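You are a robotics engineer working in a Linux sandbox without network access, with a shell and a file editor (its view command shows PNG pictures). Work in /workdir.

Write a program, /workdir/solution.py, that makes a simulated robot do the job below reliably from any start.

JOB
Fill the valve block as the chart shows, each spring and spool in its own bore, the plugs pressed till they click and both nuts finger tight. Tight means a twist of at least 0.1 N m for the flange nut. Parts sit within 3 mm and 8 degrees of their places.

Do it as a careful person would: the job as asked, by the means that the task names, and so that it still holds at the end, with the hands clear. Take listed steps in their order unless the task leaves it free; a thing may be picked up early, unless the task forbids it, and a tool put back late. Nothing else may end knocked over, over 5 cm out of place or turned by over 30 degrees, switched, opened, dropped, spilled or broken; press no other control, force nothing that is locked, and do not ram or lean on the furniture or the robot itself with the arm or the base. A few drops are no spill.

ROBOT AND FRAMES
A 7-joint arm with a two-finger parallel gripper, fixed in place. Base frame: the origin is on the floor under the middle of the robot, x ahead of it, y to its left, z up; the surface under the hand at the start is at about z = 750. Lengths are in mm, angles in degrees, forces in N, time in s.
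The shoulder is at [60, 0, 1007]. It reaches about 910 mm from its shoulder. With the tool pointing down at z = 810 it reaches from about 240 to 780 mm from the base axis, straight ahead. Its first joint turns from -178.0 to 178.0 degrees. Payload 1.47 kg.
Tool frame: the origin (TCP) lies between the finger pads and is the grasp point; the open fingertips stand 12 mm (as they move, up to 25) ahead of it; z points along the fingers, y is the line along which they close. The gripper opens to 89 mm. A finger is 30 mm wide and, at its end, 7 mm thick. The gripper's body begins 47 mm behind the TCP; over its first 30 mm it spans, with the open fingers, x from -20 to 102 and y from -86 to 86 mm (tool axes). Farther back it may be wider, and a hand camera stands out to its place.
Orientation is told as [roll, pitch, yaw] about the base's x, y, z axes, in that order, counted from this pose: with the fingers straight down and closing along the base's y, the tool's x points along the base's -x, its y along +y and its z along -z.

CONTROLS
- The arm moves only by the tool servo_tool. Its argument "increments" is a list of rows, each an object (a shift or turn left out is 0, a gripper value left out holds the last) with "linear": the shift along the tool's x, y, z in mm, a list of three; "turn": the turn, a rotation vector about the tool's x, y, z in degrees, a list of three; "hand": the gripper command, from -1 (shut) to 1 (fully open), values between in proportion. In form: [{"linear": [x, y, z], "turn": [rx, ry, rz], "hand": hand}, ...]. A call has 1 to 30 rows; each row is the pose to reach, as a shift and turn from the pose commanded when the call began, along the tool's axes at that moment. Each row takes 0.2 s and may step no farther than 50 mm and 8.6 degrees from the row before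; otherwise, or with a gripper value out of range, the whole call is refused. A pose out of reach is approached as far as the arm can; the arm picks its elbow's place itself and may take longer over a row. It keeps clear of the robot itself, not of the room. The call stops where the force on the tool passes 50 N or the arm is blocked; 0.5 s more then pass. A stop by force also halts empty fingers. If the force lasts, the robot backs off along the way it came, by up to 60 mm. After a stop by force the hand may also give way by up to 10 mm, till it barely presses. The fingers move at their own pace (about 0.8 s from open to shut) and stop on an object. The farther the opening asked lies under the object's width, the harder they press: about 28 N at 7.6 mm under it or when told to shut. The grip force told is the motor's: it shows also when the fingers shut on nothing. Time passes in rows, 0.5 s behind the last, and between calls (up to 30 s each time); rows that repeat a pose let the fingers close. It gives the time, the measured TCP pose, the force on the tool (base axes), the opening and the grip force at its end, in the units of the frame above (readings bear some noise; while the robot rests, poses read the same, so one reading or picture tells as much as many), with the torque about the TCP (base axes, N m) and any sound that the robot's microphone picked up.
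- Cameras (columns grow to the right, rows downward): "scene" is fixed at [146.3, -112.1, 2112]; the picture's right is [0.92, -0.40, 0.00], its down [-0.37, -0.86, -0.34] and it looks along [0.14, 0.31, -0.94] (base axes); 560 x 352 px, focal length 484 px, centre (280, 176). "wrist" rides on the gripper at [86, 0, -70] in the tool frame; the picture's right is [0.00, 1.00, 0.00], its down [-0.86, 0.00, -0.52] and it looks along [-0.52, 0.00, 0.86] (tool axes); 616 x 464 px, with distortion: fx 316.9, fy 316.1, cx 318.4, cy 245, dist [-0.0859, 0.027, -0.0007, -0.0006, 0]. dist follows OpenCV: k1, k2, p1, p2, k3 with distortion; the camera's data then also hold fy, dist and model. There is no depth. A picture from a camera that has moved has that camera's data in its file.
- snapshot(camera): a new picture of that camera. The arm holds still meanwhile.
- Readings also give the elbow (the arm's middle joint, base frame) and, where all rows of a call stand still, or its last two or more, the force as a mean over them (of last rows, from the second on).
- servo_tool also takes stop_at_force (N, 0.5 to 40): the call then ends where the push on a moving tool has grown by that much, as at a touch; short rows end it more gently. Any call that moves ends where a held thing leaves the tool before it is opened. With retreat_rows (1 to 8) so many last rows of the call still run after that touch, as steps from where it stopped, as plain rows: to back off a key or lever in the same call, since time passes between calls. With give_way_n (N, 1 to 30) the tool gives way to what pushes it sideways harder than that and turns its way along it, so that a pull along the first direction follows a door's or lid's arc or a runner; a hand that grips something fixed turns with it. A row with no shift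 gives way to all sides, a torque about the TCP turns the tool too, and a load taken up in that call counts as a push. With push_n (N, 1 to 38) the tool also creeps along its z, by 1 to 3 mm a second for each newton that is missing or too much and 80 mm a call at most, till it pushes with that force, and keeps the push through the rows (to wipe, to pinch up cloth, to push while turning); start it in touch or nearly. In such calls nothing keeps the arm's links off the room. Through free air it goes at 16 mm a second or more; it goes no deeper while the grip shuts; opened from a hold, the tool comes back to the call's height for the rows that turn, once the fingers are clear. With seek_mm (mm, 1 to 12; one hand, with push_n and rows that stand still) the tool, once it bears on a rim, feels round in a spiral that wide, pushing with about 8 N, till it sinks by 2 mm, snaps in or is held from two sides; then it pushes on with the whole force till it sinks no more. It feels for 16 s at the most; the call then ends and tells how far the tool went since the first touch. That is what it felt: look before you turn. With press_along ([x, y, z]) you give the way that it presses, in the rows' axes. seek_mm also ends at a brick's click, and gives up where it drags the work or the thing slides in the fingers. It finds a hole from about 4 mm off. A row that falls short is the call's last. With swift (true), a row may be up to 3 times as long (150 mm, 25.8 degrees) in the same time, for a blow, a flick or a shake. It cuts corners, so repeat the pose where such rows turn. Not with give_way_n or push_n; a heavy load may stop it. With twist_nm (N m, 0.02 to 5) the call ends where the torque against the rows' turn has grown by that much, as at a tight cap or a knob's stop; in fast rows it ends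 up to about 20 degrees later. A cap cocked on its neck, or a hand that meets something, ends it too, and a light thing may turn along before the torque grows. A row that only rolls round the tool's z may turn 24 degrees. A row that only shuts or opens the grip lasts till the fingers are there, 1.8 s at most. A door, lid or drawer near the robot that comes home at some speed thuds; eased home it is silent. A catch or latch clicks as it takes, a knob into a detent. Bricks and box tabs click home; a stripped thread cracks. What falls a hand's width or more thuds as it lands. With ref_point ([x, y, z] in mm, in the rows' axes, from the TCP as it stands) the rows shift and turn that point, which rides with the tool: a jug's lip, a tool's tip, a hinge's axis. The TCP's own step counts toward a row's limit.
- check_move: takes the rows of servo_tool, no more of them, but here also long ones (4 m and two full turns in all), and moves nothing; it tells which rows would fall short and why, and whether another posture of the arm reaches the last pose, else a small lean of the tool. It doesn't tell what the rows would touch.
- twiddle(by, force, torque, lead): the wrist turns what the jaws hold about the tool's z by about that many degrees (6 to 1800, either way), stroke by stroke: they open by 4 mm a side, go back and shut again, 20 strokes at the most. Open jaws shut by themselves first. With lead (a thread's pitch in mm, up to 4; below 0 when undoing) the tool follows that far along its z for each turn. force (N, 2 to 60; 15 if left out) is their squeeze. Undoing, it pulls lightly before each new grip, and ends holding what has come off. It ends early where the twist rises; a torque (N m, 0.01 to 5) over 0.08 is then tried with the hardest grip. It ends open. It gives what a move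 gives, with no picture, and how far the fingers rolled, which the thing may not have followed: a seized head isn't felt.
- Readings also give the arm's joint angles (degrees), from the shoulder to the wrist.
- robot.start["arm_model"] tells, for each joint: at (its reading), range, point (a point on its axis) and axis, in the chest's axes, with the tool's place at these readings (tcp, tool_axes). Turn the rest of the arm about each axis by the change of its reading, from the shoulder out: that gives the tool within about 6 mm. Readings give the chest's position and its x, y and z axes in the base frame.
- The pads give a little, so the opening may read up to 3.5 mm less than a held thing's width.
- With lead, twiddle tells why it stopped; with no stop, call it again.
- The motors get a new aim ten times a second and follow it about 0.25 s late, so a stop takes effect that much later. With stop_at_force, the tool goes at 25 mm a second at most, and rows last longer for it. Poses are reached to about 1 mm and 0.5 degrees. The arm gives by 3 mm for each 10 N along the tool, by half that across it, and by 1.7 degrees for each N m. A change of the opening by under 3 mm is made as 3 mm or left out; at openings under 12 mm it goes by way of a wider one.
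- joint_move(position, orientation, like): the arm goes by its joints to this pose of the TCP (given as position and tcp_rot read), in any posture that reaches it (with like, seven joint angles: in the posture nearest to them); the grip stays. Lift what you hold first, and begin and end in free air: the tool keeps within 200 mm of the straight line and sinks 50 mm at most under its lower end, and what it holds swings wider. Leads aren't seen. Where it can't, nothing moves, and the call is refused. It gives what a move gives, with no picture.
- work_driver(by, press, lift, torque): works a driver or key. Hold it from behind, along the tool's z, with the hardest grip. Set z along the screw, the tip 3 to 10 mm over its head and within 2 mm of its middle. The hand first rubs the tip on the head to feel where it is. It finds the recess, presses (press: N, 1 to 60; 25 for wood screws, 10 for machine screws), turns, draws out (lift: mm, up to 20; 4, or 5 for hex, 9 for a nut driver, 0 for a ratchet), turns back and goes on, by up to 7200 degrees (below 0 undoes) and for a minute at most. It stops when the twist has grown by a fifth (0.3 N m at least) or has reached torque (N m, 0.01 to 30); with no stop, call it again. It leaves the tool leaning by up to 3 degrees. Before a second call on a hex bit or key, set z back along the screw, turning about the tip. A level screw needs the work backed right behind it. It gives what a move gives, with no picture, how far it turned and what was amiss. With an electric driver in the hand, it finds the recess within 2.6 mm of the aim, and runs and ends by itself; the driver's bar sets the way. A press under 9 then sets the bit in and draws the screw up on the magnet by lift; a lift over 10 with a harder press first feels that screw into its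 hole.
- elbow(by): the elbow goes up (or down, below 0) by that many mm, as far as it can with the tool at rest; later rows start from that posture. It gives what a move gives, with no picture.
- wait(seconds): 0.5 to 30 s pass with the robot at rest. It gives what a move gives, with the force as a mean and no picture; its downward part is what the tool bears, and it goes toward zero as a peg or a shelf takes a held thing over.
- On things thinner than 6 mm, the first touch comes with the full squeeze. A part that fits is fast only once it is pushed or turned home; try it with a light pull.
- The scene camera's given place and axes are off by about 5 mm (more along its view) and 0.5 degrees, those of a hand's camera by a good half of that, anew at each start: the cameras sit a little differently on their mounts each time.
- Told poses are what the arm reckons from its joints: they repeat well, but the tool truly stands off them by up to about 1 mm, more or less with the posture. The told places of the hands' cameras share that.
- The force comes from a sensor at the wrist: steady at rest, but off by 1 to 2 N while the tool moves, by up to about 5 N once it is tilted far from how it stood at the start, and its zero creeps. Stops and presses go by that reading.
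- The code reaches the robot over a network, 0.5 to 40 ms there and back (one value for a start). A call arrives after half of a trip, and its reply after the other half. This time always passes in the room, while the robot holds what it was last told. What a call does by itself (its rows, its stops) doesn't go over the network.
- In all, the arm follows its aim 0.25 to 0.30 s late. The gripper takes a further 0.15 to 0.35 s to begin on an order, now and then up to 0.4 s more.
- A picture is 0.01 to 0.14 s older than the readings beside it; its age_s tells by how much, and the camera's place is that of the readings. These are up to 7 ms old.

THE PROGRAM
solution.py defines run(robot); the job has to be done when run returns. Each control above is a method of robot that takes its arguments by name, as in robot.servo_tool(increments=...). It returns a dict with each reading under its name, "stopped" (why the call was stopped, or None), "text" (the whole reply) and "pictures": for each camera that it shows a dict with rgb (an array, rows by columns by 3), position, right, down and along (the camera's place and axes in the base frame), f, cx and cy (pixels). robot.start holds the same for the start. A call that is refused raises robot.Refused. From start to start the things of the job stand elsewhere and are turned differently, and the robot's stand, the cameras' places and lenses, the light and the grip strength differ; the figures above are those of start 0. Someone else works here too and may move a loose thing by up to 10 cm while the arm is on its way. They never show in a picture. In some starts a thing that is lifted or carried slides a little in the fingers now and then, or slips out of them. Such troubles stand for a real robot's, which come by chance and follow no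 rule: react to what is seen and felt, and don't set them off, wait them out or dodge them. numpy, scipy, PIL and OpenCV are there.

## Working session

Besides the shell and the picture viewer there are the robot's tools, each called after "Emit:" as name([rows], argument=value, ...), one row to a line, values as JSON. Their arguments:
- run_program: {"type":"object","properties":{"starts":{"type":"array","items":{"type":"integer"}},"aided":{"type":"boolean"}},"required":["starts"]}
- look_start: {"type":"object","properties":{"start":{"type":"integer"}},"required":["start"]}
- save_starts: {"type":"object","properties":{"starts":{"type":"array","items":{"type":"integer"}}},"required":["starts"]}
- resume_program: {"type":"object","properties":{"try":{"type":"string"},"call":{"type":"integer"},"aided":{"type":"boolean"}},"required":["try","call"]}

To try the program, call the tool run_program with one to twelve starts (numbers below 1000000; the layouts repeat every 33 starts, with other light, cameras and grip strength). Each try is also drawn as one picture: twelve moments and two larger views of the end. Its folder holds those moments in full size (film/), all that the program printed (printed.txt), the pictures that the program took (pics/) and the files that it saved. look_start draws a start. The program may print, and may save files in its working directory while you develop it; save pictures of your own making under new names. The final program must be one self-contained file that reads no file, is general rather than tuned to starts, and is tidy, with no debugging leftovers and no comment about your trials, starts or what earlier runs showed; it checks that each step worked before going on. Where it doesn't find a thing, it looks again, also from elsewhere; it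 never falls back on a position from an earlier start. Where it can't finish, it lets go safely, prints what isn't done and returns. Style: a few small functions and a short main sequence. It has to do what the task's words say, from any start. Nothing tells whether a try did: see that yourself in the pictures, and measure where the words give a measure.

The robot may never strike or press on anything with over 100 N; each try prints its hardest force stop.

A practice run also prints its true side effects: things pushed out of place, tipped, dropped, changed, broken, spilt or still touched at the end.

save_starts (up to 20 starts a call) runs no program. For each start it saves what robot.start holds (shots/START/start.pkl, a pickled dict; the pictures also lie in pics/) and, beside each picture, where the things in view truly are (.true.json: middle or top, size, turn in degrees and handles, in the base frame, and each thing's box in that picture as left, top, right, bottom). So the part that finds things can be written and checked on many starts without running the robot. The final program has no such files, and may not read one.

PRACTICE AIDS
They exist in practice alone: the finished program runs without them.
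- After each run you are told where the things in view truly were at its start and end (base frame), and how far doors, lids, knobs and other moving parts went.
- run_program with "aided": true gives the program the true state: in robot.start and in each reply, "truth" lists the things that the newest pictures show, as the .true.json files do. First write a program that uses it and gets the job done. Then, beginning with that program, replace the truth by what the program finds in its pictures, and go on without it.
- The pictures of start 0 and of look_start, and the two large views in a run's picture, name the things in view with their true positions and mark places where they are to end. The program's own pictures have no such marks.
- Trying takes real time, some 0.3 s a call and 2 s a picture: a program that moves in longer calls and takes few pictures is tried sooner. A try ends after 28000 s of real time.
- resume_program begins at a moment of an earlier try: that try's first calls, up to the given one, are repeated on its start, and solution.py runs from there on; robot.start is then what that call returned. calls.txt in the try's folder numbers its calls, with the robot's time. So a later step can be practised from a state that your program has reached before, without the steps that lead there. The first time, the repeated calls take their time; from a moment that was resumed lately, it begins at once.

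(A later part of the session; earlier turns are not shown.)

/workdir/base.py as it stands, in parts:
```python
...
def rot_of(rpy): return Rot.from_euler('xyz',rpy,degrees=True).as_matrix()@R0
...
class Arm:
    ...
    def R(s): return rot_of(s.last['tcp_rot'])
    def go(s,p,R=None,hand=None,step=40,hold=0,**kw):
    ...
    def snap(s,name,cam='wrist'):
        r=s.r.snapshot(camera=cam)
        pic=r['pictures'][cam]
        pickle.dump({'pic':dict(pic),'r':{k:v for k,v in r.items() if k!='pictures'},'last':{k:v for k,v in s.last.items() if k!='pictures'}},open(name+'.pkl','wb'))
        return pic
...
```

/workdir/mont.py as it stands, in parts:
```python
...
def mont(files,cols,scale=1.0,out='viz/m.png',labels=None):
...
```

View /workdir/viz/m.png

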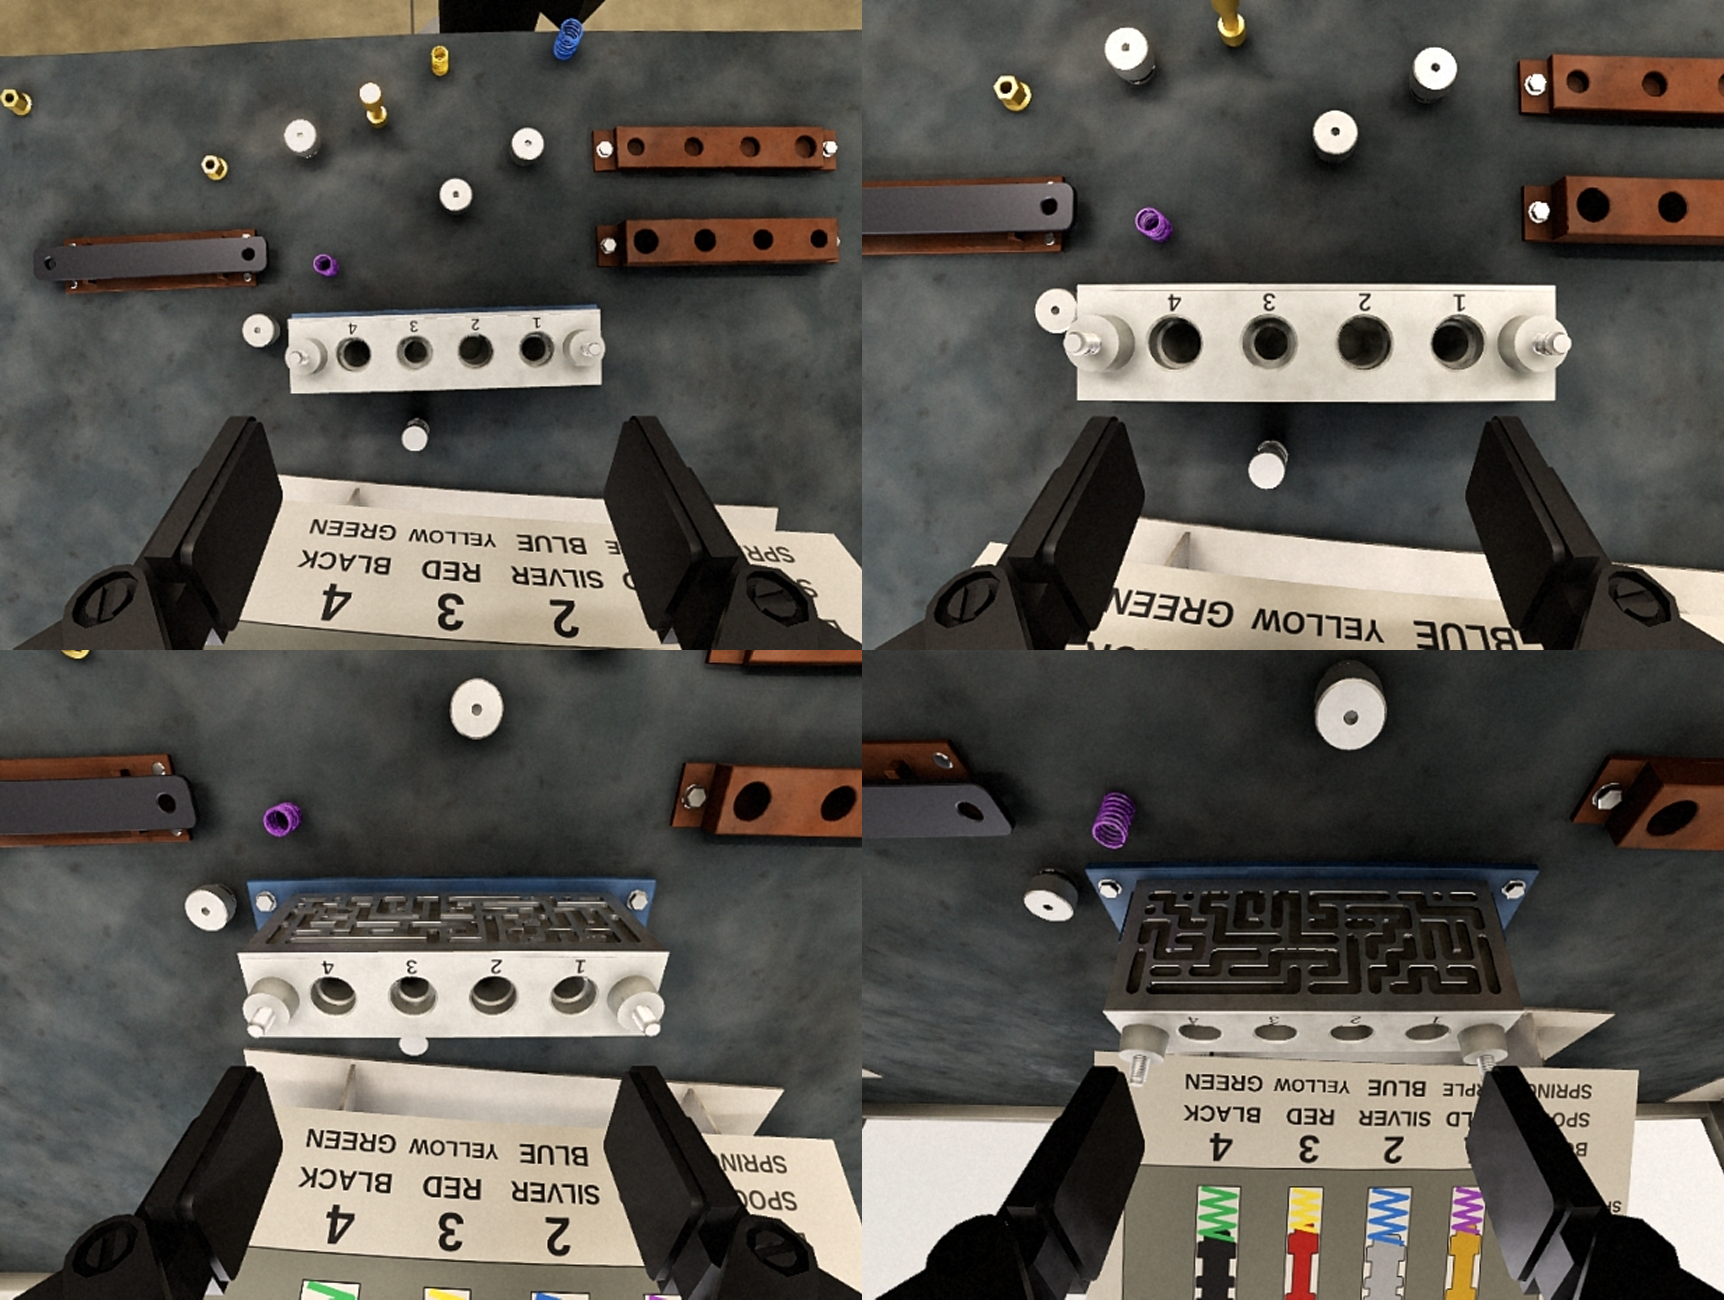

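View /workdir/viz/m2.png

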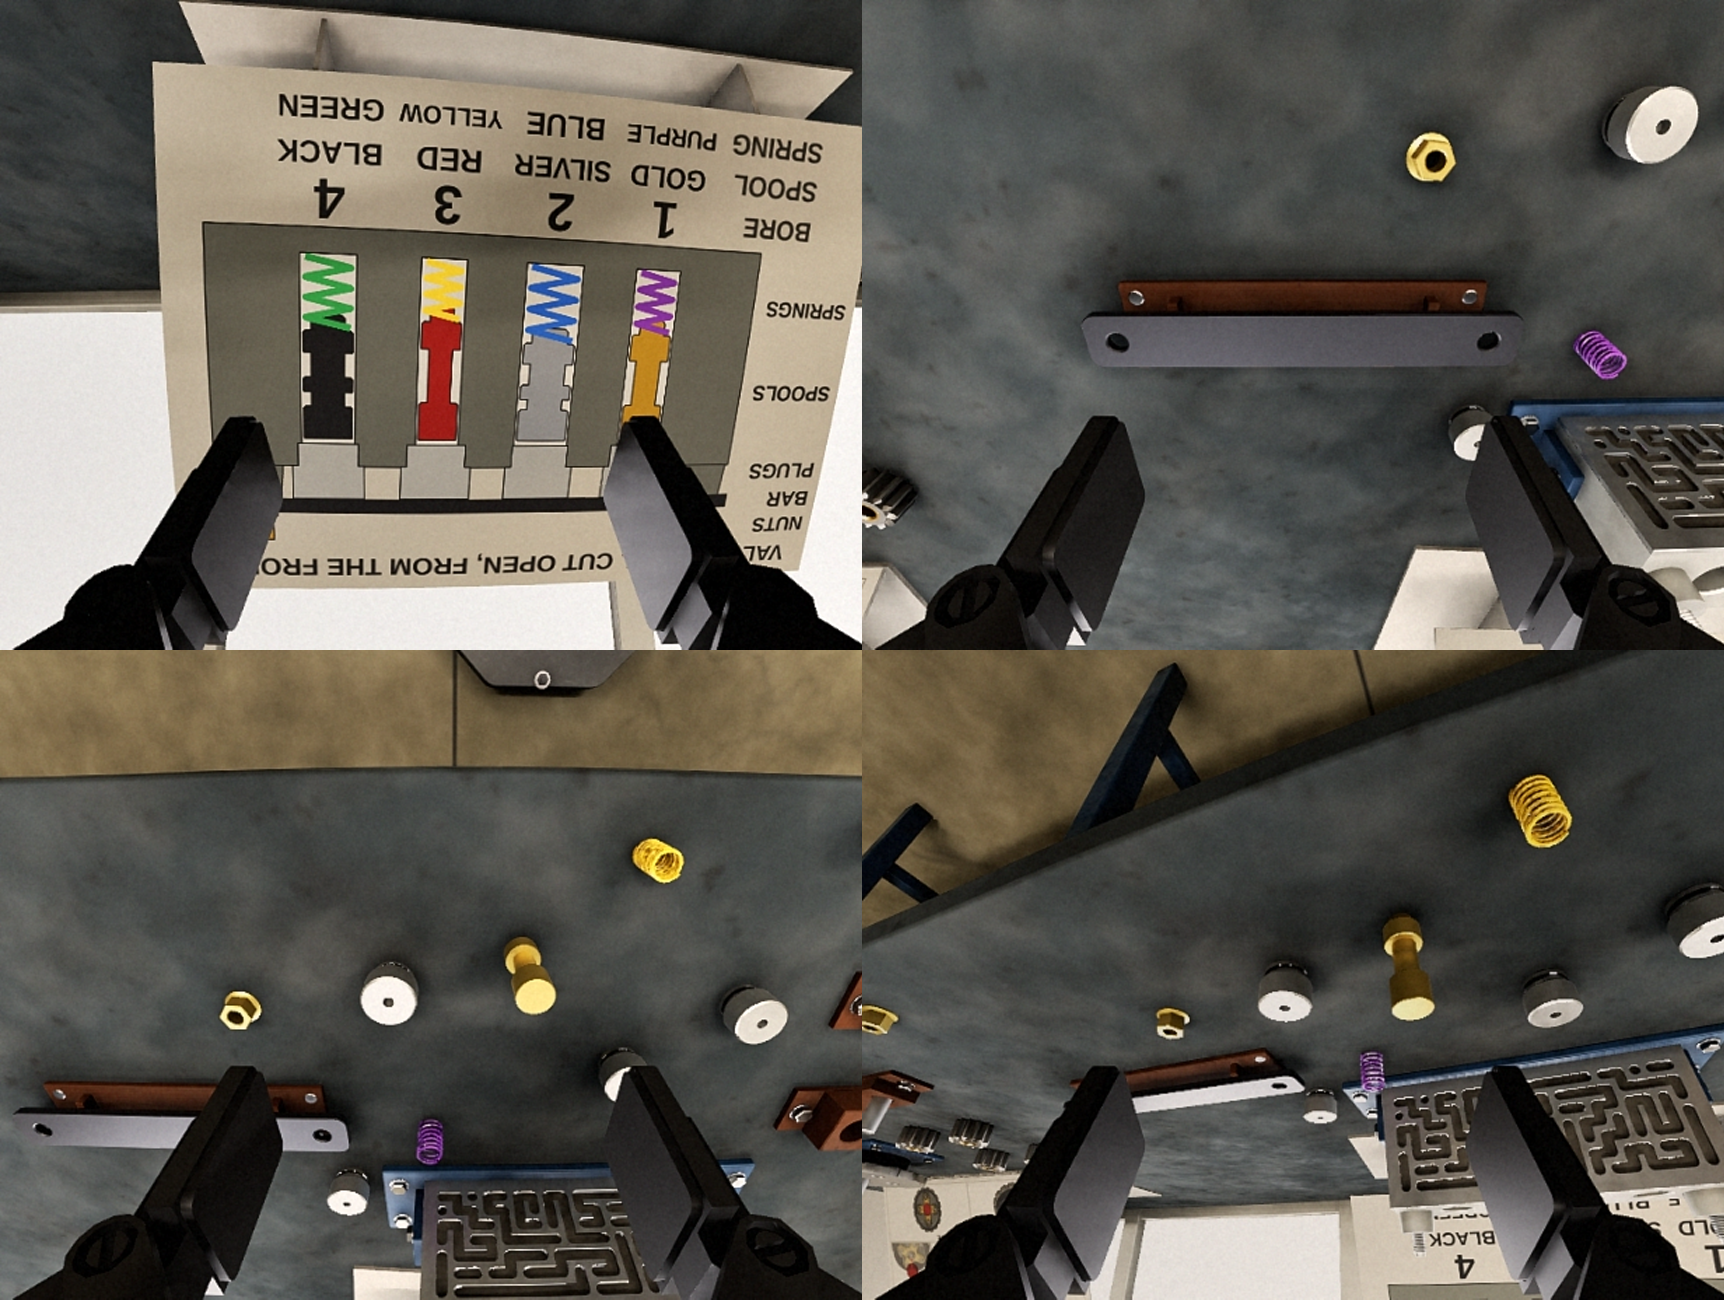

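```bash
cd /workdir; cat > cam.py <<'E'
import numpy as np, cv2
class Cam:
    def __init__(s,pic):
        s.rgb=np.asarray(pic['rgb']); s.o=np.array(pic['position'],float)
        s.R=np.array([pic['right'],pic['down'],pic['along']],float)
        s.K=np.array([[pic['f'],0,pic['cx']],[0,pic.get('fy',pic['f']),pic['cy']],[0,0,1.]])
        s.d=np.array(pic.get('dist',np.zeros(5)),float)
    def px(s,P):
        q=(np.asarray(P,float)-s.o)@s.R.T
        x=q[...,0]/q[...,2];y=q[...,1]/q[...,2];r2=x*x+y*y
        k1,k2,p1,p2,k3=s.d; g=1+r2*(k1+r2*(k2+r2*k3))
        return np.stack([s.K[0,0]*(x*g+2*p1*x*y+p2*(r2+2*x*x))+s.K[0,2],s.K[1,1]*(y*g+p1*(r2+2*y*y)+2*p2*x*y)+s.K[1,2]],-1)
    def ray(s,uv):
        n=cv2.undistortPoints(np.asarray(uv,float).reshape(-1,1,2),s.K,s.d).reshape(-1,2)
        v=np.c_[n,np.ones(len(n))]@s.R
        return v/np.linalg.norm(v,axis=1,keepdims=True)
    def on(s,uv,z):
        v=s.ray(uv); return s.o+v*((z-s.o[2])/v[:,2])[:,None]
    def warp(s,P):
        uv=s.px(P).astype(np.float32); return cv2.remap(s.rgb,uv[...,0],uv[...,1],cv2.INTER_CUBIC)
def tri(cams,uvs):
    A=np.zeros((3,3));b=np.zeros(3)
    for c,u in zip(cams,uvs):
        v=c.ray(u)[0];M=np.eye(3)-np.outer(v,v);A+=M;b+=M@c.o
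    p=np.linalg.solve(A,b)
    return p,[np.round(c.px(p)-u,1) for c,u in zip(cams,uvs)]
def grid(c,ex,ey,xr,yr,res):
    X,Y=np.meshgrid(np.arange(xr[0],xr[1],res),np.arange(yr[0],yr[1],res))
    return np.asarray(c,float)+X[...,None]*ex+Y[...,None]*ey
E
python3 - <<'E'
from cam import *;from mont import *
d='runs/004_start0/'
C={n:Cam(ld(d+n+'.pkl')['pic']) for n in ['top260','top170','obl200','obl60','bar','chart']}
def m(k,x,y): return np.array([(x-(k%2)*862+.5)/1.4-.5,(y-(k//2)*650+.5)/1.4-.5])
cs=[C[n] for n in ['top260','top170','obl200','obl60']]
for nm,pts in dict(b4=[(353,354),(1175,342),(333,995),(1199,1031)],b3=[(415,352),(1270,342),(414,995),(1274,1031)],b2=[(475,350),(1365,342),(494,995),(1352,1031)],b1=[(536,348),(1457,342),(574,995),(1427,1031)],
  s4=[(293,358),(1075,343),(256,1029),(1137,1083)],s1=[(596,348),(1557,343),(653,1029)],
  c4f=[(288,319),(1078,285),(237,953),(1102,1012)],c1f=[(600,309),(1556,286),(668,952),(1523,1011)]).items():
    print(nm,tri(cs[:len(pts)],[m(k,*p) for k,p in enumerate(pts)]))
E
```

```text
b4 (array([497.00397683, 291.33388903, 830.68333102]), [array([0.9, 0.2]), array([ 0.1, -0.1]), array([-0.3,  0. ]), array([-1. ,  0.1])])
b3 (array([471.32030773, 316.8534187 , 830.4904354 ]), [array([0.3, 0.3]), array([-0.3, -0.2]), array([-0.5, -0.3]), array([0.3, 0.1])])
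b2 (array([445.84095806, 342.17100615, 830.47566432]), [array([1. , 0.3]), array([-0.6, -0.2]), array([ 0. , -0.5]), array([-0.7,  0.3])])
b1 (array([420.51084878, 367.37452657, 830.48064168]), [array([0.6, 0.4]), array([ 0. , -0.2]), array([-0.2, -0.6]), array([-0.5,  0.3])])
s4 (array([515.67939608, 273.39034642, 856.46797596]), [array([2.4, 0.5]), array([-0.3, -0.3]), array([-0.4,  0.4]), array([-2.3,  0.2])])
s1 (array([402.27960504, 386.00343524, 856.34016851]), [array([-0.9,  0.7]), array([ 2.1, -0.6]), array([-0.3, -0.6])])
c4f (array([508.28248434, 249.14938905, 832.3107593 ]), [array([0.8, 0.2]), array([ 0.1, -0. ]), array([0.2, 0.2]), array([-1.4,  0.1])])
c1f (array([378.2115464 , 378.86040105, 831.2587974 ]), [array([-0.1,  0.6]), array([-1.7, -0.2]), array([ 0.8, -0.4]), array([0.9, 0.5])])
```

```bash
cd /workdir; python3 - <<'E'
from cam import *;from mont import *
d='runs/004_start0/'
C={n:Cam(ld(d+n+'.pkl')['pic']) for n in ['top260','top170','obl200','obl60','bar','chart','h-7','h-10','h-5']}
ex=np.array([.7071,-.7071,0]);ey=np.array([-.7071,-.7071,0])
ims=[]
for n in ['top170','obl200']:
    im=C[n].warp(grid([458.7,329.5,831],ex,ey,(-100,100),(-30,30),1/6))[:,:,::-1].copy()
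    for x in range(0,1200,60): cv2.line(im,(x,0),(x,8),(0,0,255))
    ims.append(im)
# front plane through the studs
im=C['obl60'].warp(grid([458.7,329.5,831],ex,np.array([0,0,-1.]),(-100,100),(-35,25),1/6))[:,:,::-1].copy();ims.append(im)
mont(ims,1,1,'viz/m.png')
mont([bgr(d+n+'.pkl')[200:,130:500] for n in ['h0','h-5','h-7','h-10']],4,1,'viz/m2.png')
E
```

```text
(no output)
```

View /workdir/viz/m.png

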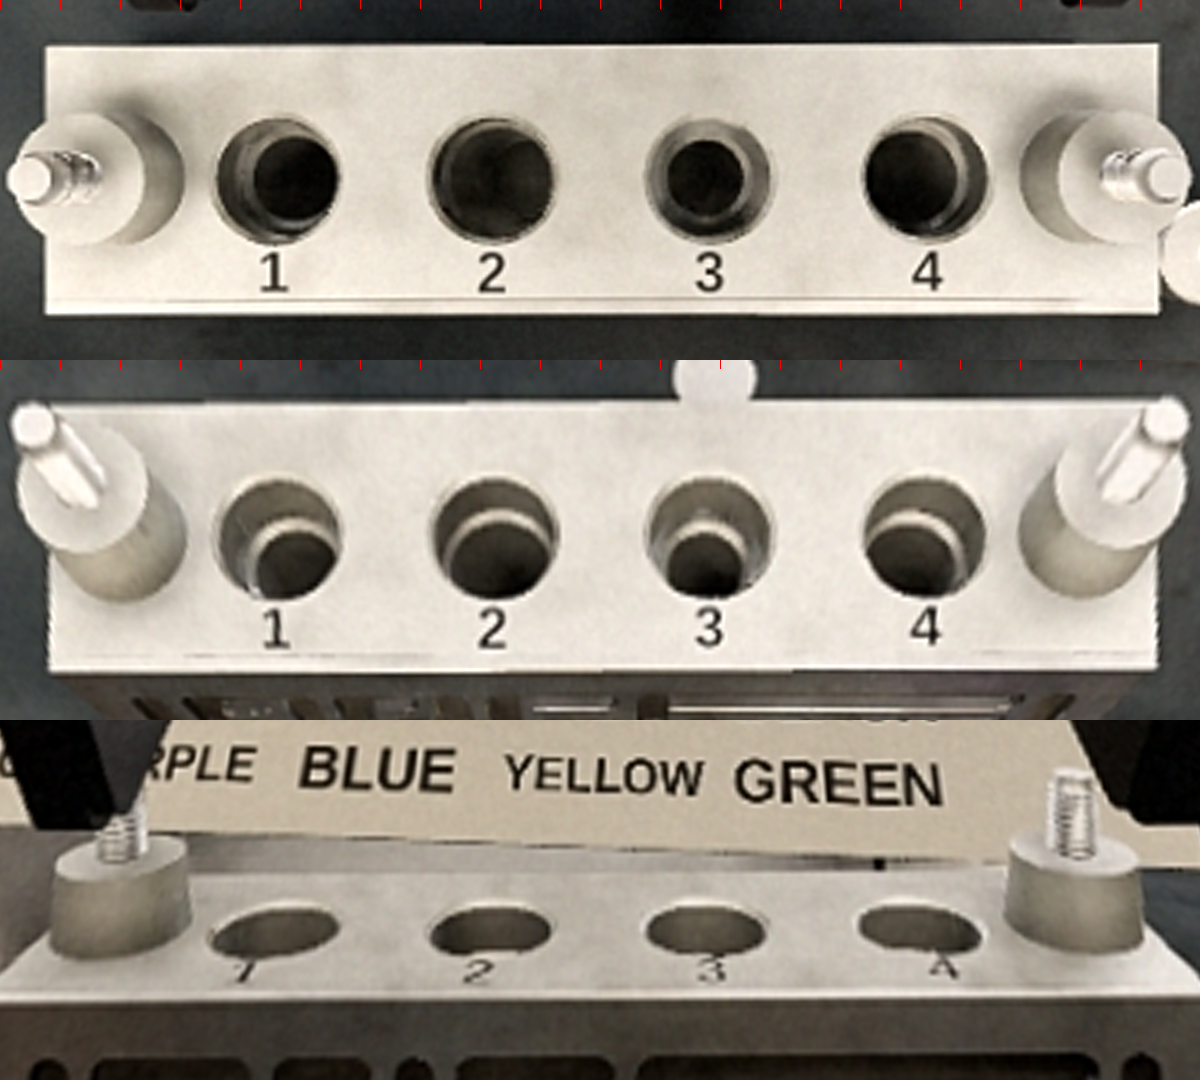

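View /workdir/viz/m2.png

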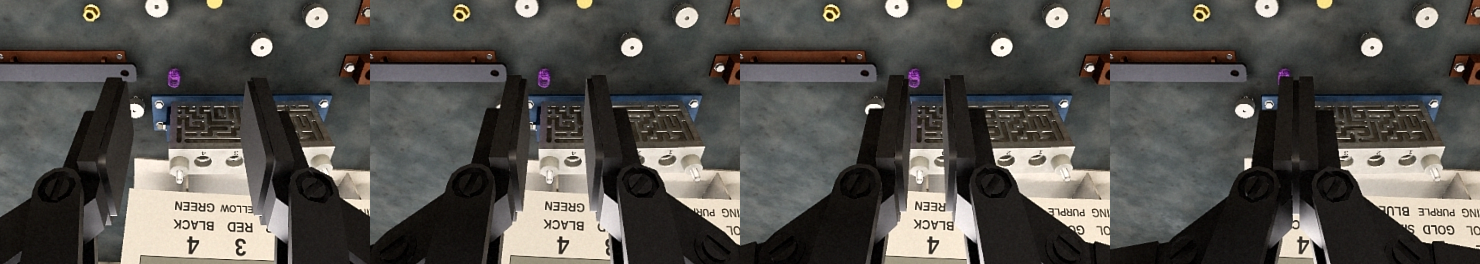

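```bash
cd /workdir; cat > exp2.py <<'E'
def show(r,tag=''): print(tag,r['time'],r['position'],r['tcp_rot'],r['wrist_force'],r['finger_gap'],r['grasp_force'],r['joint angles'],r['stopped'],{k:v for k,v in r.items() if k not in ('time','position','tcp_rot','wrist_force','wrist_torque','finger_gap','grasp_force','joint angles','stopped','text','truth','pictures','elbow','chest position','chest axes',"joints allow a turn about the tool's z of")})
def run(robot):
    a=Arm(robot)
    B=np.array([458.7,329.5,831.])
    show(a.go([330,240,1000],rot_of([0,0,-45])))
    show(a.go([458.7,329.5,960],rot_of([0,0,-45])))
    for i in range(3): a.last=robot.wait(seconds=0.5);show(a.last,'w')
    t=time.time();r=robot.check_move(increments=[{'linear':[0,300,100]},{'linear':[0,500,100]},{'linear':[0,0,0],'turn':[0,0,-200]}]);print(time.time()-t,r)
    a.snap('cal0')
    for k,y in enumerate((-10,-90,-135,-180,-225,-260)):
        show(a.go([458.7,329.5,960],rot_of([0,0,y])));a.last=robot.wait(seconds=0.5);show(a.last,'w');a.snap('cal%d'%(k+1))
    show(a.go([400,270,960],rot_of([0,0,-225])));a.snap('cal7')
    show(a.go([440,310,1000],rot_of([0,31,-135])));a.snap('cal8')
    show(a.go([458.7,329.5,920],rot_of([0,0,-45])));a.snap('cal9')
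    # fingertip heights on a free spot
    show(a.go([420,420,960],rot_of([0,0,-45])))
    show(a.go([350,490,900],rot_of([0,0,-45])))
    a.snap('free')
    for h in (1,0.5,0,-0.3,-0.5,-0.7,-1):
        a.go([350,490,785],rot_of([0,0,-45]),hand=h,hold=5)
        r=a.go([350,490,755],rot_of([0,0,-45]),step=2,stop_at_force=2);show(r,h)
        a.last=robot.wait(seconds=0.5);show(a.last,'   w')
    print(r['text'])
    a.go([350,490,900])
    c=B+np.array([.7071,.7071,0])*0+np.array([0,0,0])
    a.go(c+[0,0,90],rot_of([0,0,-45]))
    a.go(c+[0,0,35]);a.go(c+[0,0,35],rot_of([0,0,-45]))
    r=a.go(c+[0,0,15],step=2,stop_at_force=2);show(r,'block');a.last=robot.wait(seconds=0.5);show(a.last,'   w')
    a.go(c+[0,0,100])
E
cat base.py exp2.py > solution.py
```

```text
(no output)
```

Emit:
run_program(starts=[0])

```text
start 0: the program ran to its end; ended at 80 s after 62 calls; force stops 0; side effects: none; picture: runs/005_start0/film.png
truly, at the start (base frame, mm): purple spring middle [476.0, 225.0, 761.0], turned -93.0 degrees; gold spool middle [366.0, 174.0, 771.0], turned 30.0 degrees; blue spring middle [224.0, 239.0, 763.0], turned -150.0 degrees; silver spool middle [520.0, 359.0, 769.0], turned -3.0 degrees; yellow spring middle [302.0, 179.0, 760.0], turned -73.0 degrees; red spool middle [105.0, 511.0, 772.0], turned -154.0 degrees; green spring middle [213.0, 585.0, 762.0], turned 117.0 degrees; black spool middle [235.0, 622.0, 770.0], turned -132.0 degrees; retaining bar middle [566.0, 120.0, 764.0], turned -45.0 degrees; bore plug middle [418.0, 145.0, 760.0], turned 114.0 degrees; bore plug middle [372.0, 261.0, 760.0], turned -113.0 degrees; bore plug middle [545.0, 222.0, 760.0], turned 75.0 degrees; bore plug middle [308.0, 273.0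, 760.0], turned -157.0 degrees; flange nut middle [481.0, 103.0, 755.0], turned 161.0 degrees; flange nut middle [552.0, -56.0, 755.0], turned -79.0 degrees
truly, at the end (base frame, mm): purple spring middle [476.0, 225.0, 761.0], turned -93.0 degrees; gold spool middle [366.0, 174.0, 771.0], turned 30.0 degrees; blue spring middle [224.0, 239.0, 763.0], turned -150.0 degrees; silver spool middle [520.0, 359.0, 769.0], turned -3.0 degrees; yellow spring middle [302.0, 179.0, 760.0], turned -73.0 degrees; red spool middle [105.0, 511.0, 772.0], turned -154.0 degrees; green spring middle [213.0, 585.0, 762.0], turned 117.0 degrees; black spool middle [235.0, 622.0, 770.0], turned -132.0 degrees; retaining bar middle [566.0, 120.0, 764.0], turned -45.0 degrees; bore plug middle [418.0, 145.0, 760.0], turned 114.0 degrees; bore plug middle [372.0, 261.0, 760.0], turned -113.0 degrees; bore plug middle [545.0, 222.0, 760.0], turned 75.0 degrees; bore plug middle [308.0, 273.0, 760.0], turned -157.0 degrees; flange nut middle [481.0, 103.0, 755.0], turned 161.0 degrees; flange nut middle [552.0, -56.0, 755.0], turned -79.0 degrees; valve chart middle [575.0, 515.0, 908.0], turned -51.0 degrees
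truly, parts that move: blue mailer right inner wall turns from 90 (shut) to 0 (open) degrees: 0 at the start, 0 to 0 on the way, 0 at the end; blue mailer right wall top turns from 90 (shut) to 0 (open) degrees: 0 at the start, 0 to 0 on the way, 0 at the end
.3 [349.7, 490.1, 774.6] [0.3, 0.3, -44.6] [0.2, -0.3, 0.1] 22.0 0.0 [85.1, 37.4, -29.1, 103.6, 24.9, 45.1, -92.1] None {'mean force': [-0.01, -0.34, 0.29]}
-0.7 65.1 [350.2, 490.2, 774.8] [-0.2, 0.0, -45.1] [-0.1, -0.3, 0.6] 12.7 0.0 [84.7, 37.6, -28.8, 103.0, 24.3, 45.8, -91.2] stopped in row 7: the force on the tool changed by as much as was asked; the commanded pose now lies on the row's line, as far along as the tool got {'stopped in row 7': "the force on the tool changed by as much as was asked; the commanded pose now lies on the row's line, as far along as the tool got"}
   w 66.2 [350.2, 490.1, 774.8] [-0.2, 0.1, -45.1] [-0.2, -0.4, 0.2] 12.7 0.1 [84.7, 37.6, -28.8, 103.0, 24.4, 45.8, -91.3] None {'mean force': [-0.06, -0.27, 0.27]}
-1 70.1 [350.1, 490.0, 774.0] [0.0, -0.4, -45.1] [0.0, -0.5, 0.4] 0.0 22.2 [84.7, 37.6, -28.5, 103.1, 23.6, 45.4, -90.6] stopped in row 8: the force on the tool changed by as much as was asked; the commanded pose now lies on the row's line, as far along as the tool got {'stopped in row 8': "the force on the tool changed by as much as was asked; the commanded pose now lies on the row's line, as far along as the tool got"}
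   w 71.1 [350.1, 490.0, 774.0] [0.0, -0.4, -45.1] [0.2, -0.5, 0.1] 0.0 21.6 [84.7, 37.6, -28.5, 103.1, 23.6, 45.4, -90.6] None {'mean force': [0.08, -0.5, 0.25]}
time: 70.1
position: [350.1, 490.0, 774.0]
tcp_rot: [0.0, -0.4, -45.1]
wrist_force: [0.0, -0.5, 0.4]
wrist_torque: [0.06, 0.03, 0.0]
finger_gap: 0.0
grasp_force: 22.2
joint angles: [84.7, 37.6, -28.5, 103.1, 23.6, 45.4, -90.6]
elbow: [105.1, 212.0, 1210.9]
joints allow a turn about the tool's z of: [290.0, -130.0]
chest position: [0.0, -0.1, 1007.1]
chest axes: [[1.0, 0.0, 0.0], [0.0, 1.0, 0.0], [0.0, 0.0, 1.0]]
stopped in row 8: the force on the tool changed by as much as was asked; the commanded pose now lies on the row's line, as far along as the tool got
block 77.8 [458.3, 329.6, 858.1] [0.3, 0.3, -45.0] [-0.3, -0.2, 0.2] 0.0 22.1 [74.6, 20.2, -37.7, 114.9, 16.5, 49.8, -107.1] stopped in row 7: the force on the tool changed by as much as was asked; the commanded pose now lies on the row's line, as far along as the tool got {'stopped in row 7': "the force on the tool changed by as much as was asked; the commanded pose now lies on the row's line, as far along as the tool got"}
   w 78.8 [458.4, 329.7, 858.1] [0.3, 0.3, -45.0] [-0.1, -0.3, -0.1] 0.0 22.1 [74.6, 20.2, -37.7, 114.9, 16.5, 49.8, -107.1] None {'mean force': [-0.08, -0.29, 0.08]}
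```

```bash
cd /workdir; cat $(ls -d runs/*/ | tail -1)printed.txt
```

```text
 1.8 [330.3, 239.5, 999.5] [0.2, -0.1, -45.1] [0.0, -0.2, -0.5] 88.8 0.2 [43.2, -22.4, -1.4, 133.7, -0.7, 68.5, -92.8] None {}
 3.5 [458.1, 330.0, 959.5] [-0.2, 0.0, -45.1] [0.0, -0.1, -0.4] 88.8 0.1 [41.7, 9.5, -2.1, 106.6, 0.3, 64.1, -95.5] None {}
w 4.6 [458.0, 330.0, 959.7] [-0.1, -0.1, -45.0] [0.0, -0.1, 0.2] 88.8 0.1 [41.7, 9.4, -2.1, 106.7, 0.3, 64.0, -95.5] None {'mean force': [-0.01, -0.04, 0.07]}
w 5.6 [458.0, 330.0, 959.8] [-0.1, -0.1, -45.1] [-0.3, -0.1, 0.1] 88.8 0.0 [41.7, 9.4, -2.1, 106.7, 0.3, 64.0, -95.5] None {'mean force': [-0.06, -0.02, 0.05]}
w 6.6 [458.0, 330.0, 959.8] [-0.1, -0.1, -45.0] [0.1, 0.1, 0.0] 88.8 0.0 [41.7, 9.4, -2.1, 106.7, 0.3, 64.0, -95.5] None {'mean force': [-0.03, 0.03, 0.06]}
0.9320189952850342 {'stopped': None, 'text': 'would fall short: row 1, 2, 3 (row 1: the arm is stretched; short by 112.0 mm and 0.0 degrees; another posture of the arm reaches the last pose)', 'would fall short': 'row 1, 2, 3 (row 1: the arm is stretched; short by 112.0 mm and 0.0 degrees; another posture of the arm reaches the last pose)', 'pictures': {}}
 8.3 [458.7, 329.3, 960.1] [-0.1, 0.0, -9.7] [0.0, -0.2, -0.2] 88.8 0.1 [38.6, 9.4, 1.0, 106.7, -0.3, 64.0, -130.6] None {}
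w 9.3 [458.6, 329.3, 960.2] [-0.1, 0.0, -9.8] [0.1, -0.1, -0.2] 88.8 0.1 [38.7, 9.3, 1.0, 106.7, -0.3, 64.0, -130.4] None {'mean force': [-0.04, -0.05, -0.1]}
 12.2 [458.5, 330.3, 960.1] [0.1, 0.2, -90.0] [-0.2, -0.2, 0.0] 88.8 0.0 [42.2, 9.3, -2.8, 106.7, 0.6, 63.8, -50.9] None {}
w 13.2 [458.6, 330.1, 960.0] [0.0, 0.2, -90.0] [0.0, 0.0, -0.2] 88.8 0.1 [42.2, 9.3, -2.8, 106.7, 0.6, 63.8, -50.8] None {'mean force': [0.01, -0.12, -0.06]}
 15.0 [458.9, 329.2, 960.0] [-0.1, 0.0, -135.0] [0.3, 0.0, -0.2] 88.8 0.0 [44.2, 9.4, -5.0, 106.7, 1.0, 63.9, -6.2] None {}
w 16.1 [458.9, 329.1, 960.0] [-0.1, 0.0, -135.0] [0.1, -0.1, -0.3] 88.8 0.1 [44.1, 9.4, -5.0, 106.7, 1.0, 63.9, -6.2] None {'mean force': [-0.08, -0.03, -0.04]}
 17.9 [458.8, 329.1, 960.0] [0.0, 0.1, 179.7] [0.0, -0.2, -0.1] 88.8 0.0 [46.3, 9.4, -7.2, 106.8, 1.2, 63.8, 38.9] None {}
w 18.9 [458.9, 329.1, 960.0] [0.0, 0.1, 179.8] [0.1, -0.2, -0.1] 88.8 0.0 [46.3, 9.4, -7.2, 106.8, 1.2, 63.8, 38.8] None {'mean force': [-0.03, -0.19, -0.11]}
 20.8 [458.8, 330.2, 960.6] [0.0, -0.3, 135.1] [-0.2, -0.2, 0.0] 88.8 0.1 [53.1, 9.7, -14.6, 106.5, 3.1, 64.2, 82.3] None {}
w 21.8 [458.7, 330.1, 960.4] [0.0, -0.4, 135.2] [-0.1, -0.1, 0.1] 88.8 0.1 [53.1, 9.8, -14.6, 106.5, 3.1, 64.2, 82.2] None {'mean force': [-0.09, -0.13, 0.0]}
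 23.4 [458.7, 329.5, 959.9] [0.1, 0.1, 99.6] [0.3, 0.0, -0.1] 88.8 0.1 [55.0, 9.8, -16.5, 106.5, 3.0, 64.2, 117.8] None {}
w 24.4 [458.7, 329.4, 959.8] [0.1, 0.1, 99.8] [0.1, -0.2, -0.1] 88.8 0.1 [55.0, 9.8, -16.4, 106.6, 3.0, 64.1, 117.6] None {'mean force': [0.07, -0.14, -0.12]}
 26.2 [399.5, 269.7, 959.1] [-0.1, 0.4, 135.1] [0.2, 0.1, -0.6] 88.8 0.1 [54.0, -6.6, -14.9, 125.3, -2.4, 60.9, 85.3] None {}
 29.2 [440.6, 310.3, 1000.8] [0.0, 30.8, -134.9] [-0.4, -0.3, -0.1] 88.8 0.1 [67.6, -17.4, -28.8, 139.4, -10.4, 25.6, 0.7] None {}
 32.2 [458.6, 329.6, 920.0] [0.0, 0.1, -45.0] [-0.1, 0.0, -0.1] 88.8 0.0 [82.8, 16.4, -47.1, 110.3, 14.1, 59.2, -105.5] None {}
 33.5 [420.6, 419.9, 960.0] [0.0, 0.0, -45.2] [-0.1, -0.5, 0.1] 88.8 0.1 [84.9, 20.9, -41.7, 97.0, 14.8, 67.9, -95.4] None {}
 34.7 [350.0, 490.5, 899.6] [0.0, 0.0, -45.2] [0.2, -0.4, 0.0] 88.8 0.0 [91.1, 27.3, -37.8, 98.1, 18.8, 61.1, -87.6] None {}
1 40.2 [350.4, 489.9, 761.9] [-0.3, 0.0, -45.2] [0.1, -0.2, 0.2] 88.8 0.1 [86.4, 39.9, -30.8, 102.7, 27.6, 45.3, -93.2] stopped in row 14: the force on the tool changed by as much as was asked; the commanded pose now lies on the row's line, as far along as the tool got {'stopped in row 14': "the force on the tool changed by as much as was asked; the commanded pose now lies on the row's line, as far along as the tool got"}
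   w 41.3 [350.4, 490.0, 761.9] [-0.3, 0.0, -45.1] [0.1, -0.3, 0.1] 88.8 0.1 [86.4, 39.9, -30.7, 102.7, 27.6, 45.3, -93.2] None {'mean force': [0.04, -0.35, 0.17]}
0.5 45.8 [350.2, 489.7, 769.4] [0.1, 0.1, -45.1] [-0.2, -0.6, 0.6] 67.2 0.1 [86.1, 38.6, -30.3, 103.3, 26.6, 45.2, -92.7] stopped in row 11: the force on the tool changed by as much as was asked; the commanded pose now lies on the row's line, as far along as the tool got {'stopped in row 11': "the force on the tool changed by as much as was asked; the commanded pose now lies on the row's line, as far along as the tool got"}
   w 46.8 [349.3, 490.0, 769.3] [0.1, 0.2, -45.1] [0.1, -0.3, 0.4] 66.8 0.0 [86.2, 38.5, -30.3, 103.4, 26.6, 45.1, -92.6] None {'mean force': [0.11, -0.37, 0.31]}
0 50.7 [350.7, 490.1, 773.2] [-0.2, 0.1, -45.1] [-0.1, -0.1, 0.4] 43.9 0.0 [85.7, 38.2, -30.0, 102.9, 25.7, 45.9, -92.1] stopped in row 8: the force on the tool changed by as much as was asked; the commanded pose now lies on the row's line, as far along as the tool got {'stopped in row 8': "the force on the tool changed by as much as was asked; the commanded pose now lies on the row's line, as far along as the tool got"}
   w 51.7 [349.9, 490.1, 773.3] [-0.2, 0.1, -45.1] [0.0, -0.1, 0.5] 43.9 0.0 [85.7, 38.2, -30.0, 103.0, 25.6, 45.9, -92.1] None {'mean force': [0.1, -0.18, 0.29]}
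-0.3 55.5 [349.8, 489.9, 774.5] [0.0, -0.4, -45.1] [-0.2, -0.2, 0.4] 30.8 0.0 [85.8, 37.9, -29.9, 103.1, 24.8, 45.8, -91.3] stopped in row 7: the force on the tool changed by as much as was asked; the commanded pose now lies on the row's line, as far along as the tool got {'stopped in row 7': "the force on the tool changed by as much as was asked; the commanded pose now lies on the row's line, as far along as the tool got"}
   w 56.5 [349.8, 489.9, 774.5] [0.0, -0.4, -45.1] [0.1, -0.3, 0.2] 30.8 0.0 [85.9, 37.9, -29.9, 103.2, 24.8, 45.7, -91.3] None {'mean force': [-0.02, -0.24, 0.37]}
-0.5 60.3 [349.7, 490.1, 774.6] [0.2, 0.2, -44.6] [0.0, -0.3, 0.6] 22.0 0.0 [85.1, 37.4, -29.1, 103.6, 24.8, 45.1, -92.1] stopped in row 7: the force on the tool changed by as much as was asked; the commanded pose now lies on the row's line, as far along as the tool got {'stopped in row 7': "the force on the tool changed by as much as was asked; the commanded pose now lies on the row's line, as far along as the tool got"}
   w 61.3 [349.7, 490.1, 774.6] [0.3, 0.3, -44.6] [0.2, -0.3, 0.1] 22.0 0.0 [85.1, 37.4, -29.1, 103.6, 24.9, 45.1, -92.1] None {'mean force': [-0.01, -0.34, 0.29]}
-0.7 65.1 [350.2, 490.2, 774.8] [-0.2, 0.0, -45.1] [-0.1, -0.3, 0.6] 12.7 0.0 [84.7, 37.6, -28.8, 103.0, 24.3, 45.8, -91.2] stopped in row 7: the force on the tool changed by as much as was asked; the commanded pose now lies on the row's line, as far along as the tool got {'stopped in row 7': "the force on the tool changed by as much as was asked; the commanded pose now lies on the row's line, as far along as the tool got"}
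   w 66.2 [350.2, 490.1, 774.8] [-0.2, 0.1, -45.1] [-0.2, -0.4, 0.2] 12.7 0.1 [84.7, 37.6, -28.8, 103.0, 24.4, 45.8, -91.3] None {'mean force': [-0.06, -0.27, 0.27]}
-1 70.1 [350.1, 490.0, 774.0] [0.0, -0.4, -45.1] [0.0, -0.5, 0.4] 0.0 22.2 [84.7, 37.6, -28.5, 103.1, 23.6, 45.4, -90.6] stopped in row 8: the force on the tool changed by as much as was asked; the commanded pose now lies on the row's line, as far along as the tool got {'stopped in row 8': "the force on the tool changed by as much as was asked; the commanded pose now lies on the row's line, as far along as the tool got"}
   w 71.1 [350.1, 490.0, 774.0] [0.0, -0.4, -45.1] [0.2, -0.5, 0.1] 0.0 21.6 [84.7, 37.6, -28.5, 103.1, 23.6, 45.4, -90.6] None {'mean force': [0.08, -0.5, 0.25]}
time: 70.1
position: [350.1, 490.0, 774.0]
tcp_rot: [0.0, -0.4, -45.1]
wrist_force: [0.0, -0.5, 0.4]
wrist_torque: [0.06, 0.03, 0.0]
finger_gap: 0.0
grasp_force: 22.2
joint angles: [84.7, 37.6, -28.5, 103.1, 23.6, 45.4, -90.6]
elbow: [105.1, 212.0, 1210.9]
joints allow a turn about the tool's z of: [290.0, -130.0]
chest position: [0.0, -0.1, 1007.1]
chest axes: [[1.0, 0.0, 0.0], [0.0, 1.0, 0.0], [0.0, 0.0, 1.0]]
stopped in row 8: the force on the tool changed by as much as was asked; the commanded pose now lies on the row's line, as far along as the tool got
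block 77.8 [458.3, 329.6, 858.1] [0.3, 0.3, -45.0] [-0.3, -0.2, 0.2] 0.0 22.1 [74.6, 20.2, -37.7, 114.9, 16.5, 49.8, -107.1] stopped in row 7: the force on the tool changed by as much as was asked; the commanded pose now lies on the row's line, as far along as the tool got {'stopped in row 7': "the force on the tool changed by as much as was asked; the commanded pose now lies on the row's line, as far along as the tool got"}
   w 78.8 [458.4, 329.7, 858.1] [0.3, 0.3, -45.0] [-0.1, -0.3, -0.1] 0.0 22.1 [74.6, 20.2, -37.7, 114.9, 16.5, 49.8, -107.1] None {'mean force': [-0.08, -0.29, 0.08]}
```

```bash
cd /workdir; cat > blk.py <<'E'
from cam import *
from scipy.optimize import least_squares
from scipy.spatial.transform import Rotation as Rot
from scipy.ndimage import map_coordinates
import copy
def corr(c,m):
    d=copy.copy(c); d.o=c.o+m[:3]@c.R; d.R=Rot.from_rotvec(m[3:6],degrees=True).as_matrix().T@c.R; return d
def model(L=92,W=22,rb=10.3):
    P=[];N=[];I=[]
    for x in np.arange(-88,89,4.):
        for k,s in enumerate((-1,1)): P.append((x,s*W,0));N.append((0,s,0));I.append(k)
    for y in (-20,-18,-16,-14,14,16,18,20):
        for k,s in enumerate((-1,1)): P.append((s*L,y,0));N.append((s,0,0));I.append(2+k)
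    for k,x in enumerate((-54,-18,18,54)):
        for a in np.radians(np.arange(0,360,15)):
            P.append((x+rb*np.cos(a),rb*np.sin(a),0));N.append((-np.cos(a),-np.sin(a),0));I.append(4+k)
    return np.array(P,float),np.array(N,float),np.array(I)
def place(P,b):
    return Rot.from_euler('z',b[3],degrees=True).apply(P)+b[:3]
def edges(c,P,N,reach):
    g=cv2.GaussianBlur(c.rgb.astype(np.float32).mean(2),(0,0),0.7)
    u=c.px(P);n=c.px(P+0.1*N)-u
    t=c.px(P+0.1*np.cross(N,[0,0,1]))-u;t/=np.linalg.norm(t,axis=1,keepdims=True)
    n=n-t*(n*t).sum(1,keepdims=True);n/=np.linalg.norm(n,axis=1,keepdims=True)
    s=np.arange(-reach,reach+.01,.25)
    q=u[:,None]+s[None,:,None]*n[:,None]
    v=map_coordinates(g,[q[...,1],q[...,0]],order=3,mode='nearest')
    d=-np.gradient(v,.25,axis=1);k=d[:,1:-1].argmax(1)+1;i=np.arange(len(k))
    a,b,cc=d[i,k-1],d[i,k],d[i,k+1]
    off=s[k]+.25*np.clip(.5*(a-cc)/(a-2*b+cc-1e-6),-1,1)
    ok=(b>12)&(u[:,0]>5)&(u[:,0]<610)&(u[:,1]>5)&(u[:,1]<459)&(b>=a)&(b>=cc)
    return u+off[:,None]*n,n,ok
def fit(cams,b,m=np.zeros(6),free=True,verbose=True):
    P,N,I=model();x=np.r_[b,m,0,0,0]
    for reach in (10,6,3,2,2):
        obs=[edges(corr(c,x[4:10]),place(P,x),place(N,[0,0,0,x[3]]),reach) for c in cams]
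        def res(x,split=False):
            Q=place(P+N*np.where(I<2,x[10],np.where(I<4,x[11],x[12]))[:,None],x)
            r=[(((corr(c,x[4:10]).px(Q)-u)*n).sum(1))[ok] for c,(u,n,ok) in zip(cams,obs)]
            if split: return r
            return np.concatenate(r+[(x[4:7]-m[:3])/(10 if free else .01),(x[7:10]-m[3:])/(1 if free else .001),x[10:]])
        x=least_squares(res,x,loss='soft_l1',f_scale=.3).x
    if verbose:
        for r,(u,n,ok) in zip(res(x,True),obs):
            print(ok.sum(),np.round(np.median(abs(r)),2),[float(np.round(np.median(r[I[ok]==k]),2)) if (I[ok]==k).any() else None for k in range(8)])
    return x
E
python3 - <<'E'
from blk import *;from mont import *
np.set_printoptions(precision=2,suppress=True)
d='runs/005_start0/'
C=[Cam(ld(d+'cal%d.pkl'%k)['pic']) for k in range(10)]
x=fit(C,np.array([458.7,329.5,831,-45]));print(x)
for c in C: print(fit([c],x[:4],x[4:10],False,False)[[0,1,2,3,10,11,12]])
for sel in ([0,3,5],[0,5],[0,5,9],[0,3,5,9],[0,3,5,8]): print(sel,fit([C[k] for k in sel],np.array([458.7,329.5,831,-45]),verbose=False))
d='runs/004_start0/'
for n in ['top260','top170','obl200']: print(n,fit([Cam(ld(d+n+'.pkl')['pic'])],x[:4],x[4:10],False,False)[[0,1,2,3,10,11,12]])
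mont([np.ascontiguousarray(c.rgb[:,:,::-1]) for c in [C[k] for k in (0,3,5,8,9,7)]],3,.8)
E
```

```text
199 0.16 [-0.12, -0.0, 0.44, -0.46, -0.04, -0.12, -0.11, -0.02]
200 0.17 [0.11, -0.13, -0.07, -0.45, 0.21, -0.14, 0.19, -0.05]
197 0.35 [-0.27, 0.4, 0.18, -0.5, -0.08, -0.05, -0.23, 0.06]
197 0.4 [-0.35, 0.47, 0.04, -0.6, 0.22, 0.4, 0.16, 0.12]
199 0.33 [-0.27, 0.33, -0.05, 0.12, 0.21, 0.01, -0.11, -0.14]
195 0.17 [-0.08, 0.08, -0.02, 0.36, -0.04, -0.14, -0.12, 0.08]
201 0.29 [0.28, -0.28, 0.16, -0.19, 0.01, -0.02, -0.08, -0.0]
201 0.22 [0.13, -0.17, 0.23, 0.88, 0.08, 0.0, -0.04, -0.11]
192 0.15 [-0.06, -0.01, 0.13, -0.3, -0.04, -0.42, 0.18, -0.16]
200 0.19 [-0.03, -0.01, -0.09, -0.69, -0.16, -0.1, -0.08, -0.1]
[459.39 331.19 832.7  -44.85   0.76   2.39  -1.3    0.04   0.05  -0.01
   0.42   0.33   0.13]
[459.23 331.36 833.   -44.9    0.43  -0.05   0.13]
[459.26 331.37 832.76 -44.82   0.42   0.21   0.1 ]
[459.27 330.84 832.06 -44.89   0.45   0.61   0.12]
[459.4  331.02 832.88 -44.96   0.37   0.44  -0.04]
[459.15 331.03 832.17 -44.97   0.46   0.48   0.12]
[459.23 331.35 831.77 -44.88   0.51   0.48   0.13]
[459.72 331.28 832.21 -44.78   0.49   0.36   0.12]
[459.5  331.63 831.88 -44.72   0.51   0.21   0.13]
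[459.37 331.26 834.03 -44.87   0.34  -0.03   0.33]
[459.16 331.51 832.9  -44.86   0.4    0.     0.16]
[0, 3, 5] [459.39 331.14 805.22 -45.23   1.92 -11.78  22.13   0.07  -0.28   0.19
   0.43   0.29   0.1 ]
[0, 5] [459.43 331.17 829.39 -44.9    1.23   2.13   1.14   0.36  -0.07  -0.06
   0.52   0.28   0.11]
[0, 5, 9] [459.43 331.16 829.1  -44.89   0.56   1.92   1.63   0.36   0.1    0.05
   0.49   0.22   0.12]
[0, 3, 5, 9] [459.39 331.15 808.45 -45.85   2.    -8.83  19.33   0.38  -0.41   0.85
   0.46   0.3    0.11]
[0, 3, 5, 8] [459.38 331.14 832.79 -44.79   0.99   2.28  -1.35   0.01   0.01  -0.13
   0.43   0.3    0.12]
top260 [459.89 331.08 833.43 -44.93   0.37   0.23   0.11]
top170 [459.91 331.76 832.79 -44.9    0.36   0.44   0.15]
obl200 [459.77 331.52 832.53 -44.74   0.5    0.79   0.11]
```

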